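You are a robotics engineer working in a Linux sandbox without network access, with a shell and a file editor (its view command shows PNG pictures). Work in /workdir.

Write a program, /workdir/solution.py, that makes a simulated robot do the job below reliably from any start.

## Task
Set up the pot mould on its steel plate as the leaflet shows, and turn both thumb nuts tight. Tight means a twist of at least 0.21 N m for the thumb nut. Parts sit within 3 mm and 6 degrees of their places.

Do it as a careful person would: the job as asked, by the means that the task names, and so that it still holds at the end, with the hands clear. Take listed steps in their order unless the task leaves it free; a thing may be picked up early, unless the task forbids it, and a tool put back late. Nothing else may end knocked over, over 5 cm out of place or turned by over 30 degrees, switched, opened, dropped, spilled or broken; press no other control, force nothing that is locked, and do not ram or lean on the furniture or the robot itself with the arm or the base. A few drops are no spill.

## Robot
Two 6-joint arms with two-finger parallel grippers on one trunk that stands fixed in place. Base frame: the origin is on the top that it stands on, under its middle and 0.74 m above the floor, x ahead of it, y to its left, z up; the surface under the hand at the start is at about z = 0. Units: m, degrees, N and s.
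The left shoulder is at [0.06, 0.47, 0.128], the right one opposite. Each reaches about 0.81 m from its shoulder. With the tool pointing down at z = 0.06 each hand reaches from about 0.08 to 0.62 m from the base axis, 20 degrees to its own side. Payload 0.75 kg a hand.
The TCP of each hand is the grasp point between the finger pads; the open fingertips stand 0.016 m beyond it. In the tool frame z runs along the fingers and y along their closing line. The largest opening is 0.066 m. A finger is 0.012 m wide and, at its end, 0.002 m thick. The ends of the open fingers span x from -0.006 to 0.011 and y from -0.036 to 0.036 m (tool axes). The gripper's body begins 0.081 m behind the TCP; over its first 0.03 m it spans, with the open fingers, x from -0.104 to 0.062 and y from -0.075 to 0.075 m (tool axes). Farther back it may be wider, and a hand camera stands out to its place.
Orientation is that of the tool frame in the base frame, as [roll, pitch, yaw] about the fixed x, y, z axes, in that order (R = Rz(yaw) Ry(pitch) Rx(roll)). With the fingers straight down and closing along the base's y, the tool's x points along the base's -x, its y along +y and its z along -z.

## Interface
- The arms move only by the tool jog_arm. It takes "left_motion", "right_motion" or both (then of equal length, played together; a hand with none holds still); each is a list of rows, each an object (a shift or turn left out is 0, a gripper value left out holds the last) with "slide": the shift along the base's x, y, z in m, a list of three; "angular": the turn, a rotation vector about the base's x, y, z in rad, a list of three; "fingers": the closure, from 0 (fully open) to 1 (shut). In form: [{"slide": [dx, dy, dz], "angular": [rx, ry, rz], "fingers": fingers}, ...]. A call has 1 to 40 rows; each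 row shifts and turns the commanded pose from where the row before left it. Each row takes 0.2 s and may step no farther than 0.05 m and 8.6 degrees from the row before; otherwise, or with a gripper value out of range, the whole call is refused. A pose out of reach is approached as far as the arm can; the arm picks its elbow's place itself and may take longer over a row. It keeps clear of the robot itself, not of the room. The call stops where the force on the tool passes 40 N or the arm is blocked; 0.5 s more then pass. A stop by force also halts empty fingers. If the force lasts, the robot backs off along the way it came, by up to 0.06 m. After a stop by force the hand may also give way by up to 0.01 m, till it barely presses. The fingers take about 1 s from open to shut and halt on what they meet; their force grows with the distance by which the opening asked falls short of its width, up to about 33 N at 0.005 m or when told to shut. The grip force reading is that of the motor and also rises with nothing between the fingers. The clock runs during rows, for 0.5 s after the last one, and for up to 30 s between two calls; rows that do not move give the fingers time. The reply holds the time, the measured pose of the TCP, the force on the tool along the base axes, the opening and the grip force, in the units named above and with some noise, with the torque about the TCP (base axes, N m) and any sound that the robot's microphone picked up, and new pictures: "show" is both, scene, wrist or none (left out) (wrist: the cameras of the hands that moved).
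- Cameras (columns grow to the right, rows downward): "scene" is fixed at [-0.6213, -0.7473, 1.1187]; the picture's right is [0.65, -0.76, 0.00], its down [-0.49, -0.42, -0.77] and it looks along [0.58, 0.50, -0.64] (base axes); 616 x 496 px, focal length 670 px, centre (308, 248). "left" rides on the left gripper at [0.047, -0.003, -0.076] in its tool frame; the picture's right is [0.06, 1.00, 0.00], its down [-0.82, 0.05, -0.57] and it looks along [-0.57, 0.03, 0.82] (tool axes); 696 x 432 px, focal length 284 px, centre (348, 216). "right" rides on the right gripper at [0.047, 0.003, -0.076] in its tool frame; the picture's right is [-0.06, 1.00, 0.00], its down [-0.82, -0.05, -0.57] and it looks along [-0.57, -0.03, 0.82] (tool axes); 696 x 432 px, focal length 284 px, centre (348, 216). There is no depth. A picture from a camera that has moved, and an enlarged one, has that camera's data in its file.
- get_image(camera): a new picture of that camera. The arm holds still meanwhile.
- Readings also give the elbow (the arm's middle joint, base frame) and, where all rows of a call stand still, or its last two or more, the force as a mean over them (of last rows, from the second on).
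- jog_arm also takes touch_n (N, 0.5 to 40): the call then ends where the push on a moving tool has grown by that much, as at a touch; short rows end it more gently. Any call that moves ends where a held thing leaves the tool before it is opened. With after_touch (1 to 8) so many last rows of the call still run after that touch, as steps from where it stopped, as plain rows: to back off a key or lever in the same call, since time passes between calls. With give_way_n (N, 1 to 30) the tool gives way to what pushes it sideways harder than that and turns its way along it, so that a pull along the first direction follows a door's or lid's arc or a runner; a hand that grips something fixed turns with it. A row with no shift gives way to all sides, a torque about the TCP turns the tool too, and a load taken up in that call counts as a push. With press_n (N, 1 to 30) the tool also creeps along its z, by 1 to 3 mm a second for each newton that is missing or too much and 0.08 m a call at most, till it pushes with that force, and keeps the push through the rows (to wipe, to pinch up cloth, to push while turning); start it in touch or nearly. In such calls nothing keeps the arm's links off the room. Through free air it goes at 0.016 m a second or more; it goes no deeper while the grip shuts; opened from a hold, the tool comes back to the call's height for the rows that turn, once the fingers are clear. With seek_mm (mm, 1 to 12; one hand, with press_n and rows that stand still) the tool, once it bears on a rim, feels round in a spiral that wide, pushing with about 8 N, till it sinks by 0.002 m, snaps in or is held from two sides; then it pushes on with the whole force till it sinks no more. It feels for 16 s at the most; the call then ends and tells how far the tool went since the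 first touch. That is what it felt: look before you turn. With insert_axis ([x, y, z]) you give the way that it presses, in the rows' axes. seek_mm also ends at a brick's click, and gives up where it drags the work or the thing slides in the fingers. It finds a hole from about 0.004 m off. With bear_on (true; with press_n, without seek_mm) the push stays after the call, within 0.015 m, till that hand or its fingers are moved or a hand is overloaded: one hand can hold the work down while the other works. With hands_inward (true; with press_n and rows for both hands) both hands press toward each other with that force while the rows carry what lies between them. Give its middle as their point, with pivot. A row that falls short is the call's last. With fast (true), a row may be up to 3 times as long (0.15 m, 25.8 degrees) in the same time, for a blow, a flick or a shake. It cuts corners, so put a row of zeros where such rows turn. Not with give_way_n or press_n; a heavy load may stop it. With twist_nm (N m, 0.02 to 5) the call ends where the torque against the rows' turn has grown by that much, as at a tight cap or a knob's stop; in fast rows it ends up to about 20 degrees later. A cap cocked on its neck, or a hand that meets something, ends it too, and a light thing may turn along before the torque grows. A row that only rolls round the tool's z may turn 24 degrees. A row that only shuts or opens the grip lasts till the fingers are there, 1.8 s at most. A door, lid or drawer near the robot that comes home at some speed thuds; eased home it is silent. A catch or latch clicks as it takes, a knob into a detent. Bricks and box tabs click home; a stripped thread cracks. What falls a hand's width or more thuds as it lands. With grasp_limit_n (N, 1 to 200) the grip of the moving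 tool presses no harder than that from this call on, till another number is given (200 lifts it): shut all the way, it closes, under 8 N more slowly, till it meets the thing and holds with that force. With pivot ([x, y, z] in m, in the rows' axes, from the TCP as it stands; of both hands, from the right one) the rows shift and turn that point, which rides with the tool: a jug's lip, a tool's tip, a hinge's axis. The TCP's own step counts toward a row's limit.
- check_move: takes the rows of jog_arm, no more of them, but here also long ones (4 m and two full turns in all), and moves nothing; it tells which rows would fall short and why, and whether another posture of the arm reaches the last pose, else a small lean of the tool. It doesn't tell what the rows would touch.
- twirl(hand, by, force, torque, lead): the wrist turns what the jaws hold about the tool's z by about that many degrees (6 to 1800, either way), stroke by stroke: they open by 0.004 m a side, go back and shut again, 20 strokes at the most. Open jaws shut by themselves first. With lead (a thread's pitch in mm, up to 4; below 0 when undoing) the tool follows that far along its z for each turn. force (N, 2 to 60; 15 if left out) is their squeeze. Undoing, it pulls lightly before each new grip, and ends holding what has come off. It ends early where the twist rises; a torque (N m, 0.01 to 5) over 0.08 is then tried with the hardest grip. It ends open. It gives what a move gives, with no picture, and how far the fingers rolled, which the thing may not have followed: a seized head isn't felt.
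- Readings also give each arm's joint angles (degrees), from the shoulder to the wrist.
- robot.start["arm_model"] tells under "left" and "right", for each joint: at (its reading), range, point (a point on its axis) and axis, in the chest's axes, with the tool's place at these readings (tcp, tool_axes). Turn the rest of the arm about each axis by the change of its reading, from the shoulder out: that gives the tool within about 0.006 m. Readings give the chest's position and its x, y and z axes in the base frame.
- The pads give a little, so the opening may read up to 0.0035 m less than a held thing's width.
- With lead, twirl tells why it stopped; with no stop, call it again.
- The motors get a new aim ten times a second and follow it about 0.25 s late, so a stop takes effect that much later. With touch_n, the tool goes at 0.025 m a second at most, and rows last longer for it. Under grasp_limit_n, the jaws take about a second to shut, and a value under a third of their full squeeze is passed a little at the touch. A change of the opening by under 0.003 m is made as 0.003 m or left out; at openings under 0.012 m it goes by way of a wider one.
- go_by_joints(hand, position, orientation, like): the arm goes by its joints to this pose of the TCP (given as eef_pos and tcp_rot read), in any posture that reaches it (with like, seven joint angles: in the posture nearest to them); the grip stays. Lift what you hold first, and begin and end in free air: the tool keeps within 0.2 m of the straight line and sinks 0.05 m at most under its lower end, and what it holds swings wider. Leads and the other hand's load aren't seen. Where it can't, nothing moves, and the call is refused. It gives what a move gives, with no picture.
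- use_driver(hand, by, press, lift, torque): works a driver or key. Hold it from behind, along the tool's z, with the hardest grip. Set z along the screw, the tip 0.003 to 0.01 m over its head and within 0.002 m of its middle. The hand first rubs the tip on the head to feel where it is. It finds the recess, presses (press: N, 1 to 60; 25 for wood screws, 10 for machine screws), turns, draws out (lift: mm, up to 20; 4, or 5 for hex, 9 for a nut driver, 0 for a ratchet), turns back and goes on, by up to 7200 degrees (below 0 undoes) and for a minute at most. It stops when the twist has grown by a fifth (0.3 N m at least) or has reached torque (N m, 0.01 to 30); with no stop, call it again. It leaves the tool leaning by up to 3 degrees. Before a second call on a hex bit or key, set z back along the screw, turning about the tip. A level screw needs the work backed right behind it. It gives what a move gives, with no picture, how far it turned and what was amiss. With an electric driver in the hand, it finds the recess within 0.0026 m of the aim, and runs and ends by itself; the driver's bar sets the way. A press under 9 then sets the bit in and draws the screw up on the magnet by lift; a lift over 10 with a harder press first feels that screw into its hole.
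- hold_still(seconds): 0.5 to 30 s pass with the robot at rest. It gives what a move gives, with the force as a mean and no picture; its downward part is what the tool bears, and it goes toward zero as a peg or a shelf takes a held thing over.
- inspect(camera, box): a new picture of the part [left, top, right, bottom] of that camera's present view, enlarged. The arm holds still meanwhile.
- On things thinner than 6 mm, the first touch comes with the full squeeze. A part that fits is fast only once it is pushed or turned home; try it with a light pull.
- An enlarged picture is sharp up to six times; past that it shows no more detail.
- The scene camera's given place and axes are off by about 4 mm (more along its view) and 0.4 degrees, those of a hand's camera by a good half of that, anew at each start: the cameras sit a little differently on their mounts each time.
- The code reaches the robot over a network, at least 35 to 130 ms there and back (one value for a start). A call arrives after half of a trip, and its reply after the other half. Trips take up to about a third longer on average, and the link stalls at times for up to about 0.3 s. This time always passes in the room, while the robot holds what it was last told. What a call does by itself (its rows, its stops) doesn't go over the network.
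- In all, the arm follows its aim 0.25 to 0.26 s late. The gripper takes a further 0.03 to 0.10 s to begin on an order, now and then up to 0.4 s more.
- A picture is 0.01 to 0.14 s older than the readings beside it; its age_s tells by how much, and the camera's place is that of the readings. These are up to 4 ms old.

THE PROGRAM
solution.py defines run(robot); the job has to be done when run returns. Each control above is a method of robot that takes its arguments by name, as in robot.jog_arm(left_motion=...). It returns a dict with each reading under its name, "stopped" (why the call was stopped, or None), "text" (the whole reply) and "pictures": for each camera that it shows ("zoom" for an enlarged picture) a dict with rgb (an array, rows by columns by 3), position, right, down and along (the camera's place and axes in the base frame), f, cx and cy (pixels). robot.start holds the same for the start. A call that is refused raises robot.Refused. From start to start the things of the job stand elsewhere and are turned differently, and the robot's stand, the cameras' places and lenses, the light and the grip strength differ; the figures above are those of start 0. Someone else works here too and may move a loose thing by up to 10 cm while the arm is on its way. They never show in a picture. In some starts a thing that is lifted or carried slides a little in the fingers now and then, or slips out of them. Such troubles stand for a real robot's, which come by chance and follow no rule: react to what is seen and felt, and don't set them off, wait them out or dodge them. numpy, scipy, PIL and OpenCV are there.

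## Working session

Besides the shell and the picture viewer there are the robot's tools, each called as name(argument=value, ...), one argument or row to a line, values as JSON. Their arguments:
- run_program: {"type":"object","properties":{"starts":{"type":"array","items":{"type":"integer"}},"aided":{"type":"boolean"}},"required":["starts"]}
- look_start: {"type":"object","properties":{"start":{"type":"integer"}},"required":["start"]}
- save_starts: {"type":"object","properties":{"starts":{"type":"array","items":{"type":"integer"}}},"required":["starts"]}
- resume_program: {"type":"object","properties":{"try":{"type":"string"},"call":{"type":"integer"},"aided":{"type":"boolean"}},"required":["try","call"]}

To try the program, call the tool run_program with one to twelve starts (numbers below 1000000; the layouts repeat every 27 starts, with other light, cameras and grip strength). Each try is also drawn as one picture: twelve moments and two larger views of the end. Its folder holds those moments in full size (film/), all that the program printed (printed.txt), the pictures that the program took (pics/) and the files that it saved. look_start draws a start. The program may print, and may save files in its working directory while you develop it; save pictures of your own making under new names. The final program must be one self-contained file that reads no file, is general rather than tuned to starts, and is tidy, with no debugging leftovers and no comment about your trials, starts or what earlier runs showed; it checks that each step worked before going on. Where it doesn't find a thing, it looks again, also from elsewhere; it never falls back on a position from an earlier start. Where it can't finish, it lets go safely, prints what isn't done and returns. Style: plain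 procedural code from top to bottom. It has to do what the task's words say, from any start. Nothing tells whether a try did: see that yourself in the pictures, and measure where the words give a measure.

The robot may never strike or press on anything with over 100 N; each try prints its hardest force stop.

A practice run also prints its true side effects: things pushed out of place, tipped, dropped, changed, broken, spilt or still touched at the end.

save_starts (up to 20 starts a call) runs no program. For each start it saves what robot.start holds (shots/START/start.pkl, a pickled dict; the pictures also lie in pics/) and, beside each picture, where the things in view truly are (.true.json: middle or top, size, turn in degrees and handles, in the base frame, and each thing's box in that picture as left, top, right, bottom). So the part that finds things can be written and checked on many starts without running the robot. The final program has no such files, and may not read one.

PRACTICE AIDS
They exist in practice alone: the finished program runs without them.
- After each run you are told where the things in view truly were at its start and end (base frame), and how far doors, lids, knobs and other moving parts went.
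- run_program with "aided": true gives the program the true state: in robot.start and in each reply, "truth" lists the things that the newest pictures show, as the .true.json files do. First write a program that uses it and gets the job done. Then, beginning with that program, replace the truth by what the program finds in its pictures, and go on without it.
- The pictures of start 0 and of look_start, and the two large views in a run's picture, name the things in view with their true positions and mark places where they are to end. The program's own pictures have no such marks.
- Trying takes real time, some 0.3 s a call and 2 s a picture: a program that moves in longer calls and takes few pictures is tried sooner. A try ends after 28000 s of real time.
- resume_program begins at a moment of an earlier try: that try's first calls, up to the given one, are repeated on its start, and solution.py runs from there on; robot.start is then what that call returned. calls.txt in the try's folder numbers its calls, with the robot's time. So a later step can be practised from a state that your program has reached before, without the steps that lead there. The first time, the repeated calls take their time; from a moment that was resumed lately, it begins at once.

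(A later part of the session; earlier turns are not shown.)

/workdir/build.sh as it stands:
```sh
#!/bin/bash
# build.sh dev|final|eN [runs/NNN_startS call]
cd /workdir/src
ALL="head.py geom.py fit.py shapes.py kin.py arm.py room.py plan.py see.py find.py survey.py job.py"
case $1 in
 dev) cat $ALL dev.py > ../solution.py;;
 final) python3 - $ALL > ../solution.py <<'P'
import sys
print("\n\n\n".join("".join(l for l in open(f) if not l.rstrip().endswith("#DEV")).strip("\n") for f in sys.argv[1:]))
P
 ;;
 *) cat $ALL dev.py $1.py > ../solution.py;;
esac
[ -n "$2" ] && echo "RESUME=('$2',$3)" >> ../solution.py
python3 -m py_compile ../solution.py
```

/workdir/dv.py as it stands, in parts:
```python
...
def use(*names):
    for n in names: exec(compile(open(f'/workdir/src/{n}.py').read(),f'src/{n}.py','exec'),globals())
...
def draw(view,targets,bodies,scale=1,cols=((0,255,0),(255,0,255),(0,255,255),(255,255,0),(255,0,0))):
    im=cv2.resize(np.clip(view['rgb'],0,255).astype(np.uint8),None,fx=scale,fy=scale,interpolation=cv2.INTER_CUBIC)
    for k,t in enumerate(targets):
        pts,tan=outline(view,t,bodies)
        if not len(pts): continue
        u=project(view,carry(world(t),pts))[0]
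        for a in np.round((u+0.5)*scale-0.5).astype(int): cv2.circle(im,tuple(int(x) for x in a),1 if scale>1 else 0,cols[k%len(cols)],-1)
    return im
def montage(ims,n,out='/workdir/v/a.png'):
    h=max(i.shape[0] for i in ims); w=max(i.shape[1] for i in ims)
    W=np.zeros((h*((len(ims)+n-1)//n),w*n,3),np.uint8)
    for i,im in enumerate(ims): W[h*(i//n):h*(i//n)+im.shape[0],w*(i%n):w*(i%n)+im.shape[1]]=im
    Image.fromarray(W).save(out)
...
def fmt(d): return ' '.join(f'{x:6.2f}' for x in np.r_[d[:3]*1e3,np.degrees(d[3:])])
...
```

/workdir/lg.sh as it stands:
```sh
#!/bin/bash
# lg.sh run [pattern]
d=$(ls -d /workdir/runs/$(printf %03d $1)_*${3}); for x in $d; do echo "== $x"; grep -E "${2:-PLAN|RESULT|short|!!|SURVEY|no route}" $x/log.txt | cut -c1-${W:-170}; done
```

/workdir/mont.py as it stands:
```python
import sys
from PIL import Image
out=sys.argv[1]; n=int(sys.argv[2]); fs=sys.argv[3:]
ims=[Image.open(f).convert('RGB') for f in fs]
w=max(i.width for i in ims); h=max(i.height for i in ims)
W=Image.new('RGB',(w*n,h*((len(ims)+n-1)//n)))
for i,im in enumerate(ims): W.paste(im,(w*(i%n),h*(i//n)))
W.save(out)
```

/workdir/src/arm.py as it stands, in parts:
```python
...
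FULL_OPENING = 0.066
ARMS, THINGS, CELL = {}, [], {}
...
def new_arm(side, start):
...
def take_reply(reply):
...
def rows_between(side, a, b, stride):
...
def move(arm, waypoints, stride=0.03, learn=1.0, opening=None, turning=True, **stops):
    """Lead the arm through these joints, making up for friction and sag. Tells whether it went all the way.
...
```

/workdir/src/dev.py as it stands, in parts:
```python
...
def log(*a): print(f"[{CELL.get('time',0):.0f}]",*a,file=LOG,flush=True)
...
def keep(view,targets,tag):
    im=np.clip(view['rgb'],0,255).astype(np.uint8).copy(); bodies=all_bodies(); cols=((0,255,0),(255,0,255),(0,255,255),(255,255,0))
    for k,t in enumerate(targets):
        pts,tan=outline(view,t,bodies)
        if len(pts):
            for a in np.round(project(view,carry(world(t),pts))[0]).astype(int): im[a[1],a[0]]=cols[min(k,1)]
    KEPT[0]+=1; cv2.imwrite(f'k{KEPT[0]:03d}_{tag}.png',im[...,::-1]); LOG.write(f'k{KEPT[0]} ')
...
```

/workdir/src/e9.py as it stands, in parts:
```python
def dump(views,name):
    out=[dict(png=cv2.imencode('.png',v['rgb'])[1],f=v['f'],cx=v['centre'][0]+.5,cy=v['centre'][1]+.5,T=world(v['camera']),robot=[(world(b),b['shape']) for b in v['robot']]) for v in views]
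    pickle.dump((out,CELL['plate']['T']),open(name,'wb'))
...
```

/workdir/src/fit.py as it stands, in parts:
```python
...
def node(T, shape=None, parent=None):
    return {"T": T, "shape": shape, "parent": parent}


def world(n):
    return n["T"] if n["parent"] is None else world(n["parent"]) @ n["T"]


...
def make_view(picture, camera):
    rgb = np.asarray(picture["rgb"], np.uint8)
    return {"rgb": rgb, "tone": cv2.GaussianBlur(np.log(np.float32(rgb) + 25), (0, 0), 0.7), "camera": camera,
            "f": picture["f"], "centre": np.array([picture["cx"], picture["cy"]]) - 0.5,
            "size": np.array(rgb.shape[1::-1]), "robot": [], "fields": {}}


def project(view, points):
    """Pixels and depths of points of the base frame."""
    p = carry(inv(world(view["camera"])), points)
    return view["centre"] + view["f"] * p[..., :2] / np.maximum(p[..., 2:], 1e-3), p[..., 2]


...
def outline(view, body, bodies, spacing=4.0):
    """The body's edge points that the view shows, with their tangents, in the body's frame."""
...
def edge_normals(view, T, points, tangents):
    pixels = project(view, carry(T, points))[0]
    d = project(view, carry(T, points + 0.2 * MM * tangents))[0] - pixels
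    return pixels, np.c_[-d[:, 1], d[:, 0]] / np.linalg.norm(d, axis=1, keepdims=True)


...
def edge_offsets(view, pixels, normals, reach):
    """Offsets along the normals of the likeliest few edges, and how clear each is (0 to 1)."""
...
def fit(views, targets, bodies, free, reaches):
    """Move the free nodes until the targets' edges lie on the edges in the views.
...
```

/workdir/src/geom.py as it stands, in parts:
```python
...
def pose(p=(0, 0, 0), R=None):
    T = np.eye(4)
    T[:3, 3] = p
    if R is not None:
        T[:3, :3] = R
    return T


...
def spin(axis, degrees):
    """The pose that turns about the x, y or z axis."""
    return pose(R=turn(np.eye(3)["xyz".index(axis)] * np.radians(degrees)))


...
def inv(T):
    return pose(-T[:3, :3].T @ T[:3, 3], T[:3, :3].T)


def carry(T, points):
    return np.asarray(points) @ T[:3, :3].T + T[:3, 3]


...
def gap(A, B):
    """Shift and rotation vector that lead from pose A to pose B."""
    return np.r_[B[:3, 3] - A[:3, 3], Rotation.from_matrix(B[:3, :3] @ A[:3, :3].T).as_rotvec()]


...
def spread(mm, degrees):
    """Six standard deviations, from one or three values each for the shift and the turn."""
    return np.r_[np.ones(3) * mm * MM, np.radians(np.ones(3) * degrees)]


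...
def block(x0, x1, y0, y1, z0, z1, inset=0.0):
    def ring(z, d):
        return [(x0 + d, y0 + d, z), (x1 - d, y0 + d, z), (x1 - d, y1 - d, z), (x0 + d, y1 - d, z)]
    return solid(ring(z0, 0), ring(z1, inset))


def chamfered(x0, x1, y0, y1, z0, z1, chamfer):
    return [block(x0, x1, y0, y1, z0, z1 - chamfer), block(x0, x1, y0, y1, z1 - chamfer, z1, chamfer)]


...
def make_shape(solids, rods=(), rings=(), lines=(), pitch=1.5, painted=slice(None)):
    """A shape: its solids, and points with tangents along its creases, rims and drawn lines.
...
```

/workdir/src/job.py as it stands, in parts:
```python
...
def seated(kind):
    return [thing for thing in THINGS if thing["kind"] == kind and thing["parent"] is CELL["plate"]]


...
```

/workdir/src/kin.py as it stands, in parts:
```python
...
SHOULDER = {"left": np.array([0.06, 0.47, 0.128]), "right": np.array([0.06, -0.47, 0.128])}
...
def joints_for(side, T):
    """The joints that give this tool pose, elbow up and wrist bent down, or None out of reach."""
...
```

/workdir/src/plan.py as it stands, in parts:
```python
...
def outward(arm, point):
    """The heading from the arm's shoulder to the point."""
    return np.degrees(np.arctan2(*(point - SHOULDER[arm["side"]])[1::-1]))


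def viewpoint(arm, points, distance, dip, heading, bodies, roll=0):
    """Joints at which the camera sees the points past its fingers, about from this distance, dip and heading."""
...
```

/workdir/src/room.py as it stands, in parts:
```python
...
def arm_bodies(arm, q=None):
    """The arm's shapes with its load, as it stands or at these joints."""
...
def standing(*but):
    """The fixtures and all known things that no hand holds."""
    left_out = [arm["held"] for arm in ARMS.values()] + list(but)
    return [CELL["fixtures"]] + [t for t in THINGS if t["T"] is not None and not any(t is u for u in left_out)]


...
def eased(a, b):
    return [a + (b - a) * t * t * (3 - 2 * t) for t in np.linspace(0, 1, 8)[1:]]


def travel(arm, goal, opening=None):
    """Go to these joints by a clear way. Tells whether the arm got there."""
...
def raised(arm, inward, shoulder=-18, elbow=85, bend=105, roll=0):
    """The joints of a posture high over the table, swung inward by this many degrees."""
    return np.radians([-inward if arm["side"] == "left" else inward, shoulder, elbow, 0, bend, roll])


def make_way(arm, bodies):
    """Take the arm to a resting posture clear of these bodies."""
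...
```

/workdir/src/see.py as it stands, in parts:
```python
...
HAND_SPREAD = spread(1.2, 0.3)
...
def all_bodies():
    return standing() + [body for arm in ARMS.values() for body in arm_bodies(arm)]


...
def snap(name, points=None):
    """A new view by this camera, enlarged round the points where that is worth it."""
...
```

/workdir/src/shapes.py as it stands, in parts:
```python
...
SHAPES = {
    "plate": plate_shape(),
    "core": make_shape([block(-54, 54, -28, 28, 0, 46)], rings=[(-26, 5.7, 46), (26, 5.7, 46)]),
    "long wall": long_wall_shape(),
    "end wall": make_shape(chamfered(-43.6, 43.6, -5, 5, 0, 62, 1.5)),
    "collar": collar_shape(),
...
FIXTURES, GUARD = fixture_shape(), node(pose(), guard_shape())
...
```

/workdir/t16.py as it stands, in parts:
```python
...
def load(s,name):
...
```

View /workdir/v/a.png

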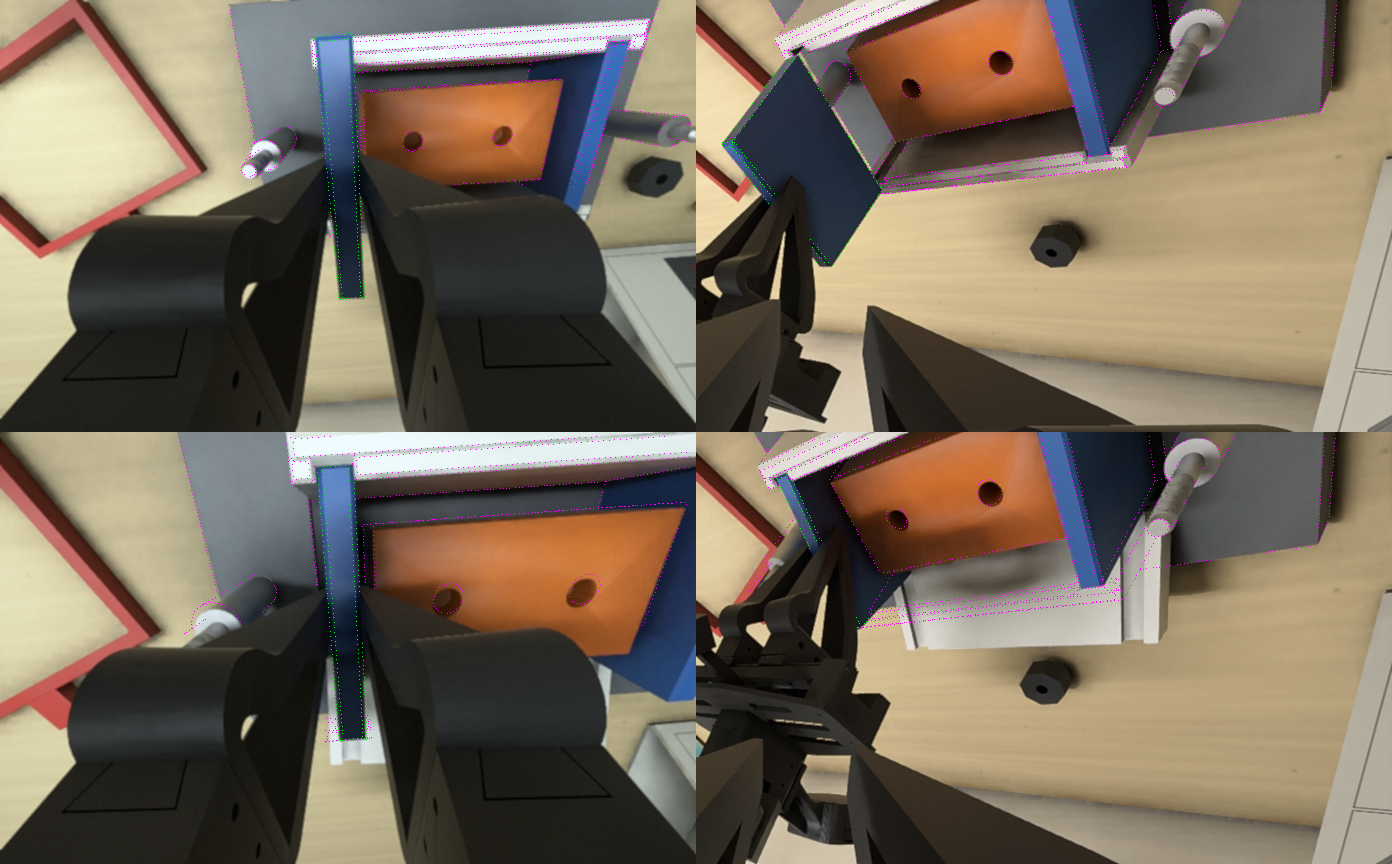

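```bash
cd /workdir && rm -f v/a.png; python3 mont.py v/a.png 2 runs/024_start38/k059_work.png runs/024_start38/k06[0-2]_work.png;  W=150 ./lg.sh 24 "PLAN|held at|short|!!|MOVED|RESULT|FAILED|DROP|END" start34 | sed -n '5,30p' | cut -c1-150
```

```text
k20 k21 [158]   held at   0.1   0.0   0.2 / -0.2   0.0  -0.1
k22 k23 [166]   RESULT core True True   0.1   0.1   0.2 / -0.2   0.1  -0.0 TRUE mould core [0.326, -0.064, 0.033] yaw 96.0 tilt 0 [0.01, 0.056]
[166] PLAN long wall left seated tilt 20 cost 1.1 [0.26  0.242 0.   ] [ 0.278 -0.068  0.01 ]
[235]   short 2.7
k31 k32 [236]   held at   0.6   1.6   3.1 /  0.1  -1.8  -0.6
[257]   short 0.1
k37 k38 [258]   held at   0.1   1.2   0.4 /  0.3   0.3   0.3
k39 k40 [267]   RESULT long wall True True   0.2   1.2   0.2 /  1.0   0.2   0.2 TRUE long wall [0.279, -0.07, 0.041] yaw -83.0 tilt 0 [0.01, 0.072]
[267] PLAN long wall left seated tilt 20 cost 1.5 [0.131 0.241 0.   ] [ 0.37  -0.057  0.01 ]
[314]   short 2.7
k46 k47 [315]   held at  -0.9  -0.3   2.8 /  0.8   2.0  -0.0
[390]   short 0.1
k56 k57 [391]   held at  -0.8   0.3   0.2 /  0.4   0.1   0.1
k58 k59 [400]   RESULT long wall True True  -0.8   0.2   0.2 /  0.3   0.1   0.1 TRUE long wall [0.374, -0.059, 0.041] yaw 97.0 tilt 0 [0.01, 0.072]
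[400] PLAN end wall left seated tilt 0 cost 0.3 [0.321 0.332 0.   ] [0.316 0.002 0.01 ]
[479]   short 1.2
k67 k68 [480]   held at   0.3  -1.5   0.9 /  0.5   0.1   0.2
k69 k70 [490]   RESULT end wall True True   0.2  -1.6   0.0 / -0.4  -0.0   0.5 TRUE end wall [0.318, 0.002, 0.041] yaw -173.0 tilt 0 [0.01, 0.072]
[490] PLAN end wall left transfer tilt 0 cost 2.8 [ 0.334  0.197 -0.   ] [ 0.09 -0.    0.  ]
[529]   short -0.1
k76 k77 [530]   held at  -1.1  -1.2  -0.1 / -0.1  -0.2  -0.2
k78 k79 [538]   RESULT end wall True True  -1.1  -1.2  -0.0 / -0.6  -0.0  -0.2 TRUE end wall [0.093, -0.003, 0.031] yaw -91.0 tilt 0 [0.0, 0.062]
[538] PLAN end wall right seated tilt 0 cost 0.1 [ 0.091 -0.001  0.   ] [ 0.332 -0.129  0.01 ]
[625]   short 5.6
k89 k90 [626]   held at -10.0   0.4   8.3 /  0.2  10.8   1.0
[666]   short 0.5
```

View /workdir/v/a.png

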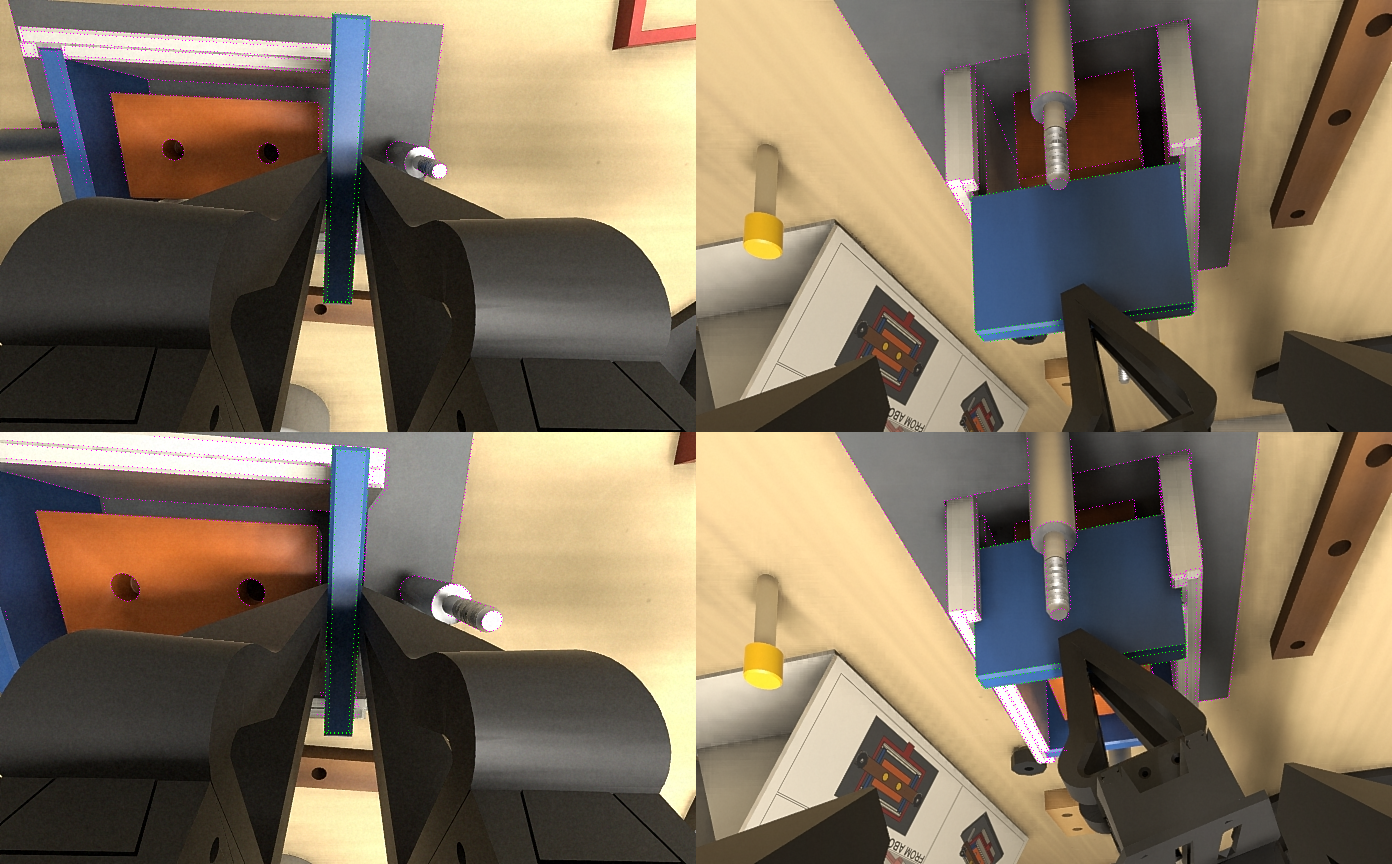

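```bash
cd /workdir && grep "CK\|PLAN" runs/024_start40/log.txt | cut -c1-70 | head -20; cat > src/e11.py <<'E'

def assemble():
    out=[]; plate=CELL['plate']; walls=seated('long wall')
    loose=[t for t in THINGS if t['kind']=='end wall' and t['parent'] is None][0]
    free_x=-np.sign(seated('end wall')[0]['T'][0,3])*0.066
    arm=ARMS['right']; make_way(ARMS['left'],[node(pose((.3,-.05,.2)),SHAPES['plate'])]+arm_bodies(arm))
    for y,dist,dip,head in [(y,.16,dip,h) for y in(-.046,.046) for dip,h in((85,0),(45,0),(40,90),(20,45),(35,-60))]:
        p=carry(plate['T'],[(free_x,y,.07)])[0]; pts=p+0.012*np.r_[np.eye(3),-np.eye(3)]
        q=viewpoint(arm,pts,dist,dip,outward(arm,p)+head,standing()+arm_bodies(ARMS['left']))
        if q is not None and travel(arm,q,FULL_OPENING):
            vs=[snap('right'),snap('right',pts)]
            fit(vs[:1],[plate]+seated('core'),all_bodies(),[(arm['hand'],arm['hand']['T'],HAND_SPREAD)],[3,2,1])
            keep(vs[1],walls,'groove')
            out+=[dict(rgb=v['rgb'],f=v['f'],cx=v['centre'][0]+.5,cy=v['centre'][1]+.5,T=world(v['camera']),robot=[(world(b),b['shape']) for b in arm_bodies(arm)]) for v in vs]
    c=carry(loose['T'],[(.043,0,.0),(.043,0,.062)])
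    for p in c:
        pts=p+0.012*np.r_[np.eye(3),-np.eye(3)]
        q=viewpoint(arm,pts,.16,20,outward(arm,p)-40,standing()+arm_bodies(ARMS['left']))
        if q is not None and travel(arm,q,FULL_OPENING): keep(snap('right',pts),[loose],'end')
    pickle.dump((out,[(t['kind'],world(t)) for t in THINGS]),open('g.pkl','wb'))
E
```

```text
[112] CK 48
[112] PLAN core right seated tilt 0 cost 0.1 [ 0.004 -0.241 -0.   ] [ 
[174] CK 86
[174] PLAN long wall left seated tilt 10 cost 0.3 [ 0.212  0.227 -0.  
[242] CK 125
[242] PLAN long wall left seated tilt 28 cost 1.6 [ 0.119  0.253 -0.  
k32 [249] CK 129
[249] PLAN long wall left seated tilt 28 cost 1.6 [0.125 0.242 0.   ] 
[332] CK 174
[332] PLAN end wall left seated tilt 0 cost 0.3 [ 0.27   0.151 -0.   ]
[420] CK 227
[420] PLAN end wall left transfer tilt 0 cost 3.0 [ 0.307  0.296 -0.  
[470] CK 259
[470] PLAN end wall right seated tilt 10 cost 0.3 [ 0.091 -0.001  0.  
[615] CK 346
[615] PLAN collar right seated tilt 0 cost 0.2 [ 0.314 -0.33   0.   ] 
[802] CK 469
```

```bash
cd /workdir && ./build.sh e11 runs/024_start40 259; sed -n '257,262p' runs/024_start40/calls.txt | cut -c1-120
```

```text
257 470.2 s get_image
258 470.3 s inspect
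259 470.9 s get_image
260 474.5 s jog_arm
261 480.2 s jog_arm
262 480.2 s inspect
```

resume_program(
  try="024_start40",
  call=259,
  aided=true,
)

```text
start 40: the program ran to its end; ended at 523 s after 35 calls; force stops 0; side effects: none; picture: runs/025_start40/film.png
truly, at the start (base frame, m): mould plate middle [0.329, -0.051, 0.051], turned -92.0 degrees; mould core middle [0.011, -0.244, 0.023], turned -85.0 degrees; long wall middle [0.123, 0.24, 0.031], turned -45.0 degrees; end wall middle [0.303, 0.297, 0.031], turned -106.0 degrees; long wall middle [0.208, 0.227, 0.031], turned -91.0 degrees; end wall middle [0.269, 0.151, 0.031], turned -85.0 degrees; collar middle [0.321, -0.33, 0.006], turned 111.0 degrees; clamp bar middle [0.177, -0.053, 0.007], turned -99.0 degrees; drain pin middle [0.274, 0.391, 0.03], turned -106.0 degrees; drain pin middle [0.414, 0.181, 0.03], turned -48.0 degrees; thumb nut middle [0.38, 0.122, 0.009], turned 98.0 degrees; thumb nut middle [0.489, -0.069, 0.009], turned -110.0 degrees; pin holder middle [0.368, 0.305, 0.011], turned -90.0 degrees; leaflet middle [0.546, 0.306, 0.133], turned -90.0 degrees
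truly, at the end (base frame, m): mould plate middle [0.329, -0.051, 0.051], turned -92.0 degrees; mould core middle [0.329, -0.051, 0.033], turned -91.0 degrees; long wall middle [0.377, -0.052, 0.041], turned 88.0 degrees; end wall middle [0.094, -0.004, 0.031], turned -89.0 degrees; long wall middle [0.281, -0.05, 0.041], turned -92.0 degrees; end wall middle [0.331, 0.015, 0.041], turned -2.0 degrees; collar middle [0.321, -0.33, 0.006], turned 111.0 degrees; clamp bar middle [0.177, -0.053, 0.007], turned -99.0 degrees; drain pin middle [0.274, 0.391, 0.03], turned -106.0 degrees; drain pin middle [0.414, 0.181, 0.03], turned -48.0 degrees; thumb nut middle [0.38, 0.122, 0.009], turned 98.0 degrees; thumb nut middle [0.489, -0.069, 0.009], turned -110.0 degrees; pin holder middle [0.368, 0.305, 0.011], turned -90.0 degrees; leaflet middle [0.546, 0.306, 0.133], turned -90.0 degrees
```

```bash
cd /workdir; ls runs/025_start40/ | tr '\n' ' '; rm -f v/a.png; python3 mont.py v/a.png 3 $(ls runs/025_start40/k*.png | head -12)
```

```text
calls.txt film film.png g.pkl k001_groove.png k002_groove.png k003_groove.png k004_groove.png k005_groove.png k006_groove.png k007_groove.png k008_groove.png k009_groove.png k010_groove.png k011_end.png k012_end.png log.txt pics printed.txt solution.py 
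```

View /workdir/v/a.png

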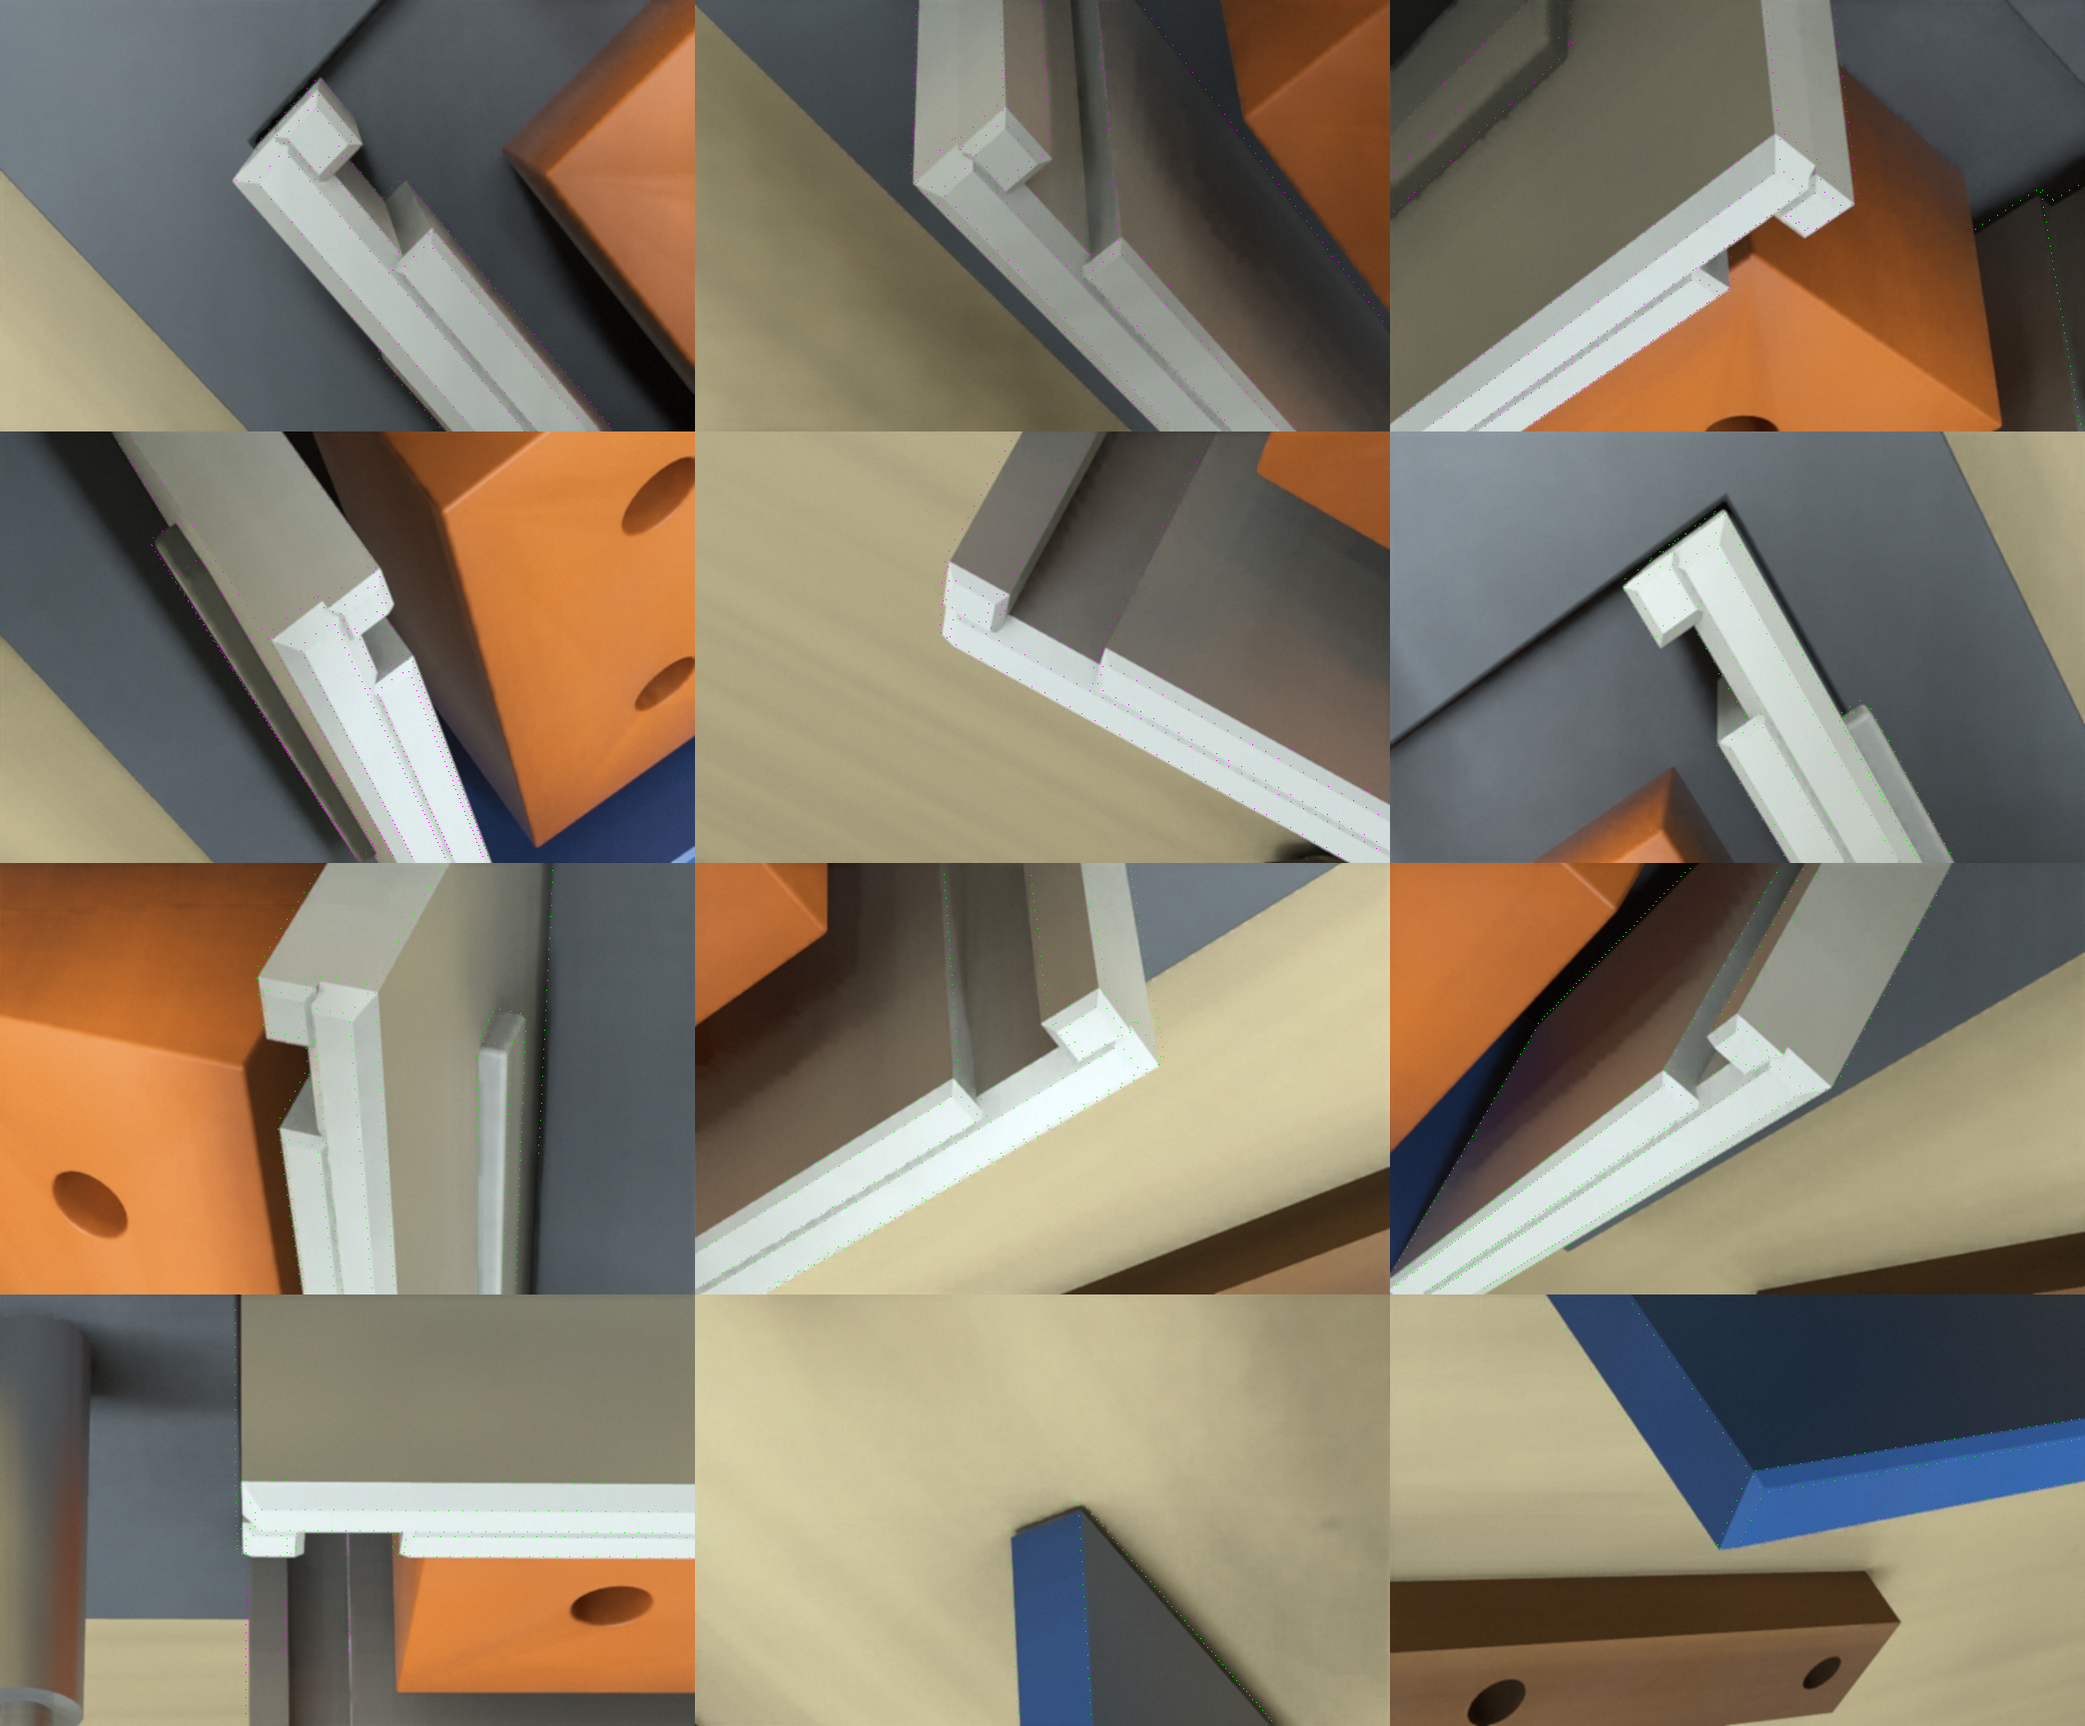

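```bash
cd /workdir && cat > t23.py <<'E'
import dv; dv.use('shapes','kin','arm','room','plan','see','find')
from dv import *
out,th=pickle.load(open('runs/025_start40/g.pkl','rb'))
def wall(p):
    L,g0,g1,c0,c1,yb,yi,ys,H=p
    solids=chamfered(-L,L,yb,ys,0,H,c0)+[block(-50,50,-10,-6,23,29)]
    for x0,x1 in((-L,-g1),(-g0,g0),(g1,L)): solids+=chamfered(x0,x1,ys-2,yi,0,H,c1)
    return make_shape(solids,pitch=.5)
V=[]
for o in out:
    v=make_view(o,node(o['T'])); v['robot']=[node(*b) for b in o['robot']]; V.append(v)
W=[node(T) for k,T in th if k=='long wall']; others=[node(T,SHAPES[k]) for k,T in th if k in('core','end wall','plate')]
p=np.array([78,60.6,71.5,2,1,-6,6,2,62.])
Z=V[1::2]; own=[]
for i,v in enumerate(Z):
    w=min(W,key=lambda w:np.linalg.norm(project(v,carry(w['T'],[(.066,0,.06),(-.066,0,.06)]))[0]-v['centre'],axis=1).min()); own.append(node(w['T']))
def score(p,move=True):
    s=wall(p); tot=0
    for v,w in zip(Z,own):
        w['shape']=s; T=w['T']
        fit([v],[w],[w]+others,[(w,T,spread(1,.15))],[.5,.3])
        pts,tan=outline(v,w,[w]+others); u,n=edge_normals(v,world(w),pts,tan); o,c=edge_offsets(v,u,n,4)
        tot+=(c*np.exp(-.5*(o/1.2)**2)).max(1).mean()
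        if not move: w['T']=T
    return tot/len(Z)
for v,w in zip(Z,own):
    w['shape']=wall(p); T=w['T']; fit([v],[w],[w]+others,[(w,T,spread(1.5,.15))],[1.5,1,.6]); print(fmt(gap(pose(),inv(T)@w['T'])))
best=score(p); print(best)
for step in(.4,.2,.1):
  for k in range(9):
    for sg in(1,-1):
        while True:
            q=p.copy(); q[k]+=sg*step; s=score(q,False)
            if s>best+1e-4: p=q; best=max(s,score(p))
            else: break
  print(p.round(2),round(best,3),flush=True)
for w in own: w['shape']=wall(p)
montage([draw(Z[i],[own[i]],[own[i]]+others) for i in(0,4,7,9)],2)
E
rm -f v/a.png; timeout 500 python3 t23.py
```

```text
  0.22  -0.15   0.90  -0.14   0.10  -0.13
  0.44  -0.14   0.71  -0.13  -0.05  -0.01
 -0.61  -0.31   0.61  -0.03  -0.08  -0.00
 -0.40  -0.03   0.87   0.02   0.10  -0.12
  0.50  -0.07   0.20  -0.13   0.09   0.02
  0.00   0.00   0.00   0.00   0.00   0.00
  0.05   0.13   0.72   0.43  -0.06  -0.25
 -0.21   0.52   1.10  -0.22  -0.13   0.04
 -0.59  -0.25   0.48  -0.45  -0.02  -0.09
  0.39   0.19   0.22  -0.01   0.12  -0.16Traceback (most recent call last):
  File "/workdir/t23.py", line 28, in <module>
    best=score(p); print(best)
  File "/workdir/t23.py", line 22, in score
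    pts,tan=outline(v,w,[w]+others); u,n=edge_normals(v,world(w),pts,tan); o,c=edge_offsets(v,u,n,4)
                                                                               ~~~~~~~~~~~~^^^^^^^^^
  File "src/fit.py", line 99, in edge_offsets
    profile = sum(sample(view["tone"], line + k * side) for k in (-1.5, 0, 1.5)) / 3
              ~~~^^^^^^^^^^^^^^^^^^^^^^^^^^^^^^^^^^^^^^^^^^^^^^^^^^^^^^^^^^^^^^^
  File "src/fit.py", line 99, in <genexpr>
    profile = sum(sample(view["tone"], line + k * side) for k in (-1.5, 0, 1.5)) / 3
                  ~~~~~~^^^^^^^^^^^^^^^^^^^^^^^^^^^^^^^
  File "src/fit.py", line 91, in sample
    return cv2.remap(image, pixels[..., 0], pixels[..., 1], cv2.INTER_LINEAR, borderMode=cv2.BORDER_REPLICATE)
           ~~~~~~~~~^^^^^^^^^^^^^^^^^^^^^^^^^^^^^^^^^^^^^^^^^^^^^^^^^^^^^^^^^^^^^^^^^^^^^^^^^^^^^^^^^^^^^^^^^^
cv2.error: OpenCV(4.12.0) /io/opencv/modules/imgproc/src/imgwarp.cpp:1703: error: (-215:Assertion failed) !_map1.empty() in function 'remap'
```

```bash
cd /workdir && sed -i 's/^Z=V\[1::2\]; own=\[\]/Z=V[1::2]; del Z[5]; own=[]/; s/for i in(0,4,7,9)/for i in(0,4,6,8)/' t23.py; rm -f v/a.png; timeout 550 python3 t23.py | tail -4
```

```text
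0.6698950336517205
[78.  61.  71.5  2.   1.  -6.   6.   2.  62. ] 0.678
[78.2 61.  71.5  2.   1.  -6.   6.   2.  61.8] 0.7
[78.2 60.9 71.5  2.   1.  -6.1  6.   2.  61.3] 0.708
```

View /workdir/v/a.png

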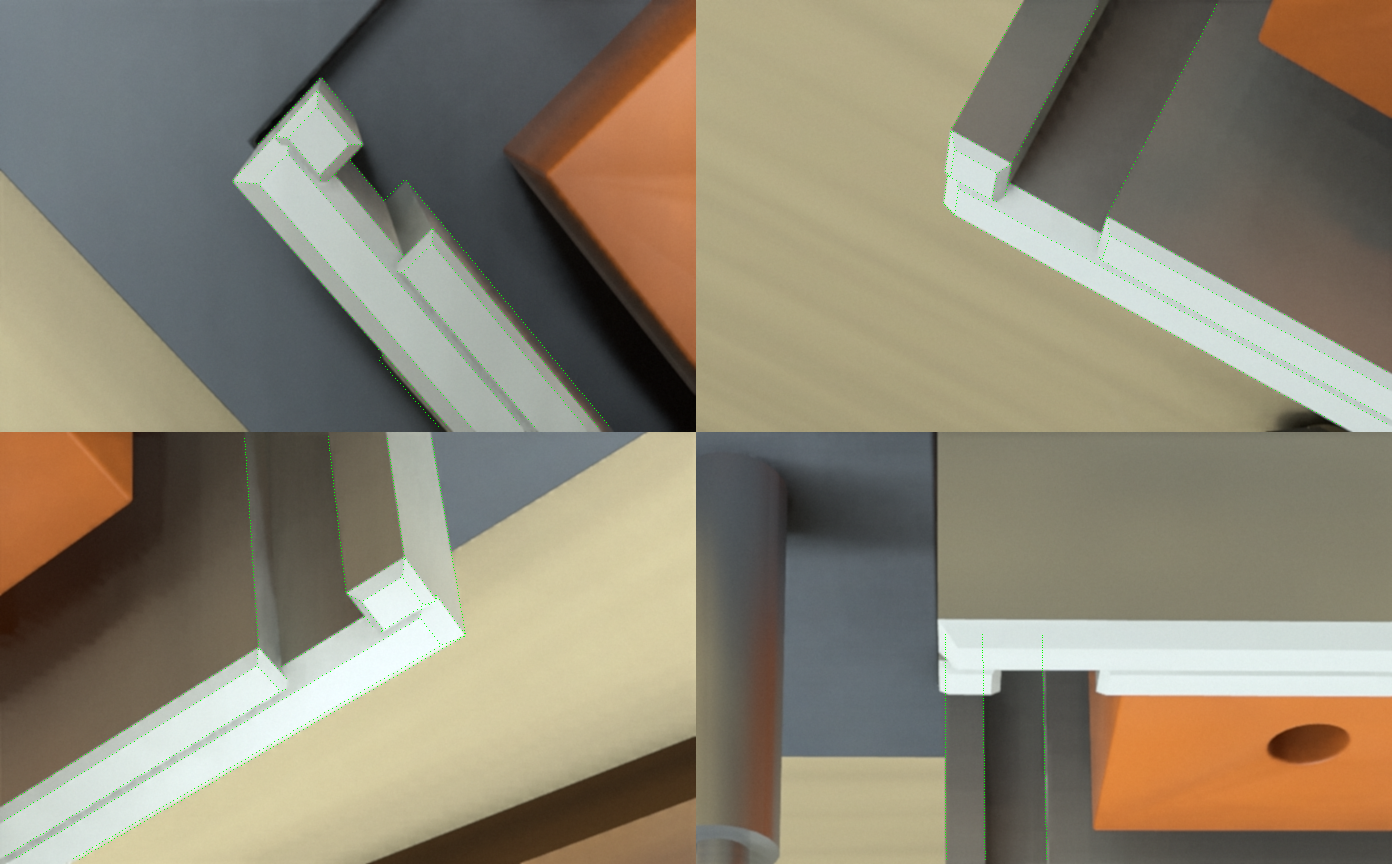

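```bash
cd /workdir && cat > src/e12.py <<'E'

def run(robot):
    start = robot.start
    THINGS[:] = []
    CELL.update({"robot": robot, "fixtures": node(pose(), FIXTURES), "floor": 0, "back limit": 0.9})
    ARMS.update({side: new_arm(side, start) for side in SHOULDER})
    for arm in ARMS.values():
        move(arm, eased(arm["q"], np.where([0, 1, 1, 0, 1, 0], raised(arm, 0), arm["q"])))
    arm=ARMS['right']; side='right'
    q=joints_for(side,pose((.3,-.1,.17))@spin('z',200)@spin('y',10)@spin('x',180))
    travel(arm,q); move(arm,[q]); 
    for j,step,n in((4,.05,16),(3,.05,16),(5,.06,14),(0,.06,14),(2,.12,14),(1,.2,14)):
        out=[]
        for sg in(1,-1):
            for k in range(n):
                c=arm['command'].copy(); c[j]+=sg*np.radians(step)
                take_reply(robot.jog_arm(right_motion=rows_between(side,arm['command'],c,.03))); arm['command']=c
                out.append(np.degrees(np.r_[c[j],arm['read']]))
        out=np.array(out)
        log('joint',j,'step',step,'\n moved',' '.join(f'{x:.2f}' for x in out[:,1+j]-out[0,1+j]),'\n others ptp',np.ptp(out[:,1:],axis=0).round(2))
    log(CELL['reply']['right_eef_pos'],CELL['reply']['right_tcp_rot'],CELL['reply']['right_joint angles'])
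E
./build.sh e12
```

```text
(no output)
```

run_program(
  starts=[40,34],
  aided=true,
)

```text
start 40: the program ran to its end; ended at 146 s after 180 calls; force stops 0; side effects: none; picture: runs/026_start40/film.png
truly, at the start (base frame, m): mould plate middle [0.329, -0.051, 0.051], turned -92.0 degrees; mould core middle [0.011, -0.244, 0.023], turned -85.0 degrees; long wall middle [0.123, 0.24, 0.031], turned -45.0 degrees; end wall middle [0.303, 0.297, 0.031], turned -106.0 degrees; long wall middle [0.208, 0.227, 0.031], turned -91.0 degrees; end wall middle [0.269, 0.151, 0.031], turned -85.0 degrees; collar middle [0.321, -0.33, 0.006], turned 111.0 degrees; clamp bar middle [0.177, -0.053, 0.007], turned -99.0 degrees; drain pin middle [0.274, 0.391, 0.03], turned -106.0 degrees; drain pin middle [0.414, 0.181, 0.03], turned -48.0 degrees; thumb nut middle [0.38, 0.122, 0.009], turned 98.0 degrees; thumb nut middle [0.489, -0.069, 0.009], turned -110.0 degrees; pin holder middle [0.368, 0.305, 0.011], turned -90.0 degrees; leaflet middle [0.546, 0.306, 0.133], turned -90.0 degrees
truly, at the end (base frame, m): mould plate middle [0.329, -0.051, 0.051], turned -92.0 degrees; mould core middle [0.011, -0.244, 0.023], turned -85.0 degrees; long wall middle [0.123, 0.24, 0.031], turned -45.0 degrees; end wall middle [0.303, 0.297, 0.031], turned -106.0 degrees; long wall middle [0.208, 0.227, 0.031], turned -91.0 degrees; end wall middle [0.269, 0.151, 0.031], turned -85.0 degrees; collar middle [0.321, -0.33, 0.006], turned 111.0 degrees; clamp bar middle [0.177, -0.053, 0.007], turned -99.0 degrees; drain pin middle [0.274, 0.391, 0.03], turned -106.0 degrees; drain pin middle [0.414, 0.181, 0.03], turned -48.0 degrees;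 thumb nut middle [0.38, 0.122, 0.009], turned 98.0 degrees; thumb nut middle [0.489, -0.069, 0.009], turned -110.0 degrees; pin holder middle [0.368, 0.305, 0.011], turned -90.0 degrees; leaflet middle [0.546, 0.306, 0.133], turned -90.0 degrees

start 34: the program ran to its end; ended at 148 s after 180 calls; force stops 0; side effects: none; picture: runs/026_start34/film.png
truly, at the start (base frame, m): mould plate middle [0.326, -0.064, 0.051], turned -83.0 degrees; mould core middle [0.21, -0.37, 0.023], turned 111.0 degrees; long wall middle [0.133, 0.242, 0.031], turned -76.0 degrees; end wall middle [0.324, 0.332, 0.031], turned -92.0 degrees; long wall middle [0.269, 0.238, 0.031], turned 73.0 degrees; end wall middle [0.337, 0.195, 0.031], turned -79.0 degrees; collar middle [0.48, -0.358, 0.006], turned -121.0 degrees; clamp bar middle [0.151, -0.1, 0.007], turned 86.0 degrees; drain pin middle [0.365, 0.395, 0.03], turned 125.0 degrees; drain pin middle [0.396, 0.124, 0.03], turned -21.0 degrees; thumb nut middle [0.466, -0.052, 0.009], turned 98.0 degrees; thumb nut middle [0.262, 0.124, 0.009], turned -79.0 degrees; pin holder middle [0.418, 0.305, 0.011], turned -90.0 degrees; leaflet middle [0.597, 0.236, 0.133], turned -90.0 degrees
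truly, at the end (base frame, m): mould plate middle [0.326, -0.064, 0.051], turned -83.0 degrees; mould core middle [0.21, -0.37, 0.023], turned 111.0 degrees; long wall middle [0.133, 0.242, 0.031], turned -76.0 degrees; end wall middle [0.324, 0.332, 0.031], turned -92.0 degrees; long wall middle [0.269, 0.238, 0.031], turned 73.0 degrees; end wall middle [0.337, 0.195, 0.031], turned -79.0 degrees; collar middle [0.48, -0.358, 0.006], turned -121.0 degrees; clamp bar middle [0.151, -0.1, 0.007], turned 86.0 degrees; drain pin middle [0.365, 0.395, 0.03], turned 125.0 degrees; drain pin middle [0.396, 0.124, 0.03], turned -21.0 degrees; thumb nut middle [0.466, -0.052, 0.009], turned 98.0 degrees; thumb nut middle [0.262, 0.124, 0.009], turned -79.0 degrees; pin holder middle [0.418, 0.305, 0.011], turned -90.0 degrees; leaflet middle [0.597, 0.236, 0.133], turned -90.0 degrees
```

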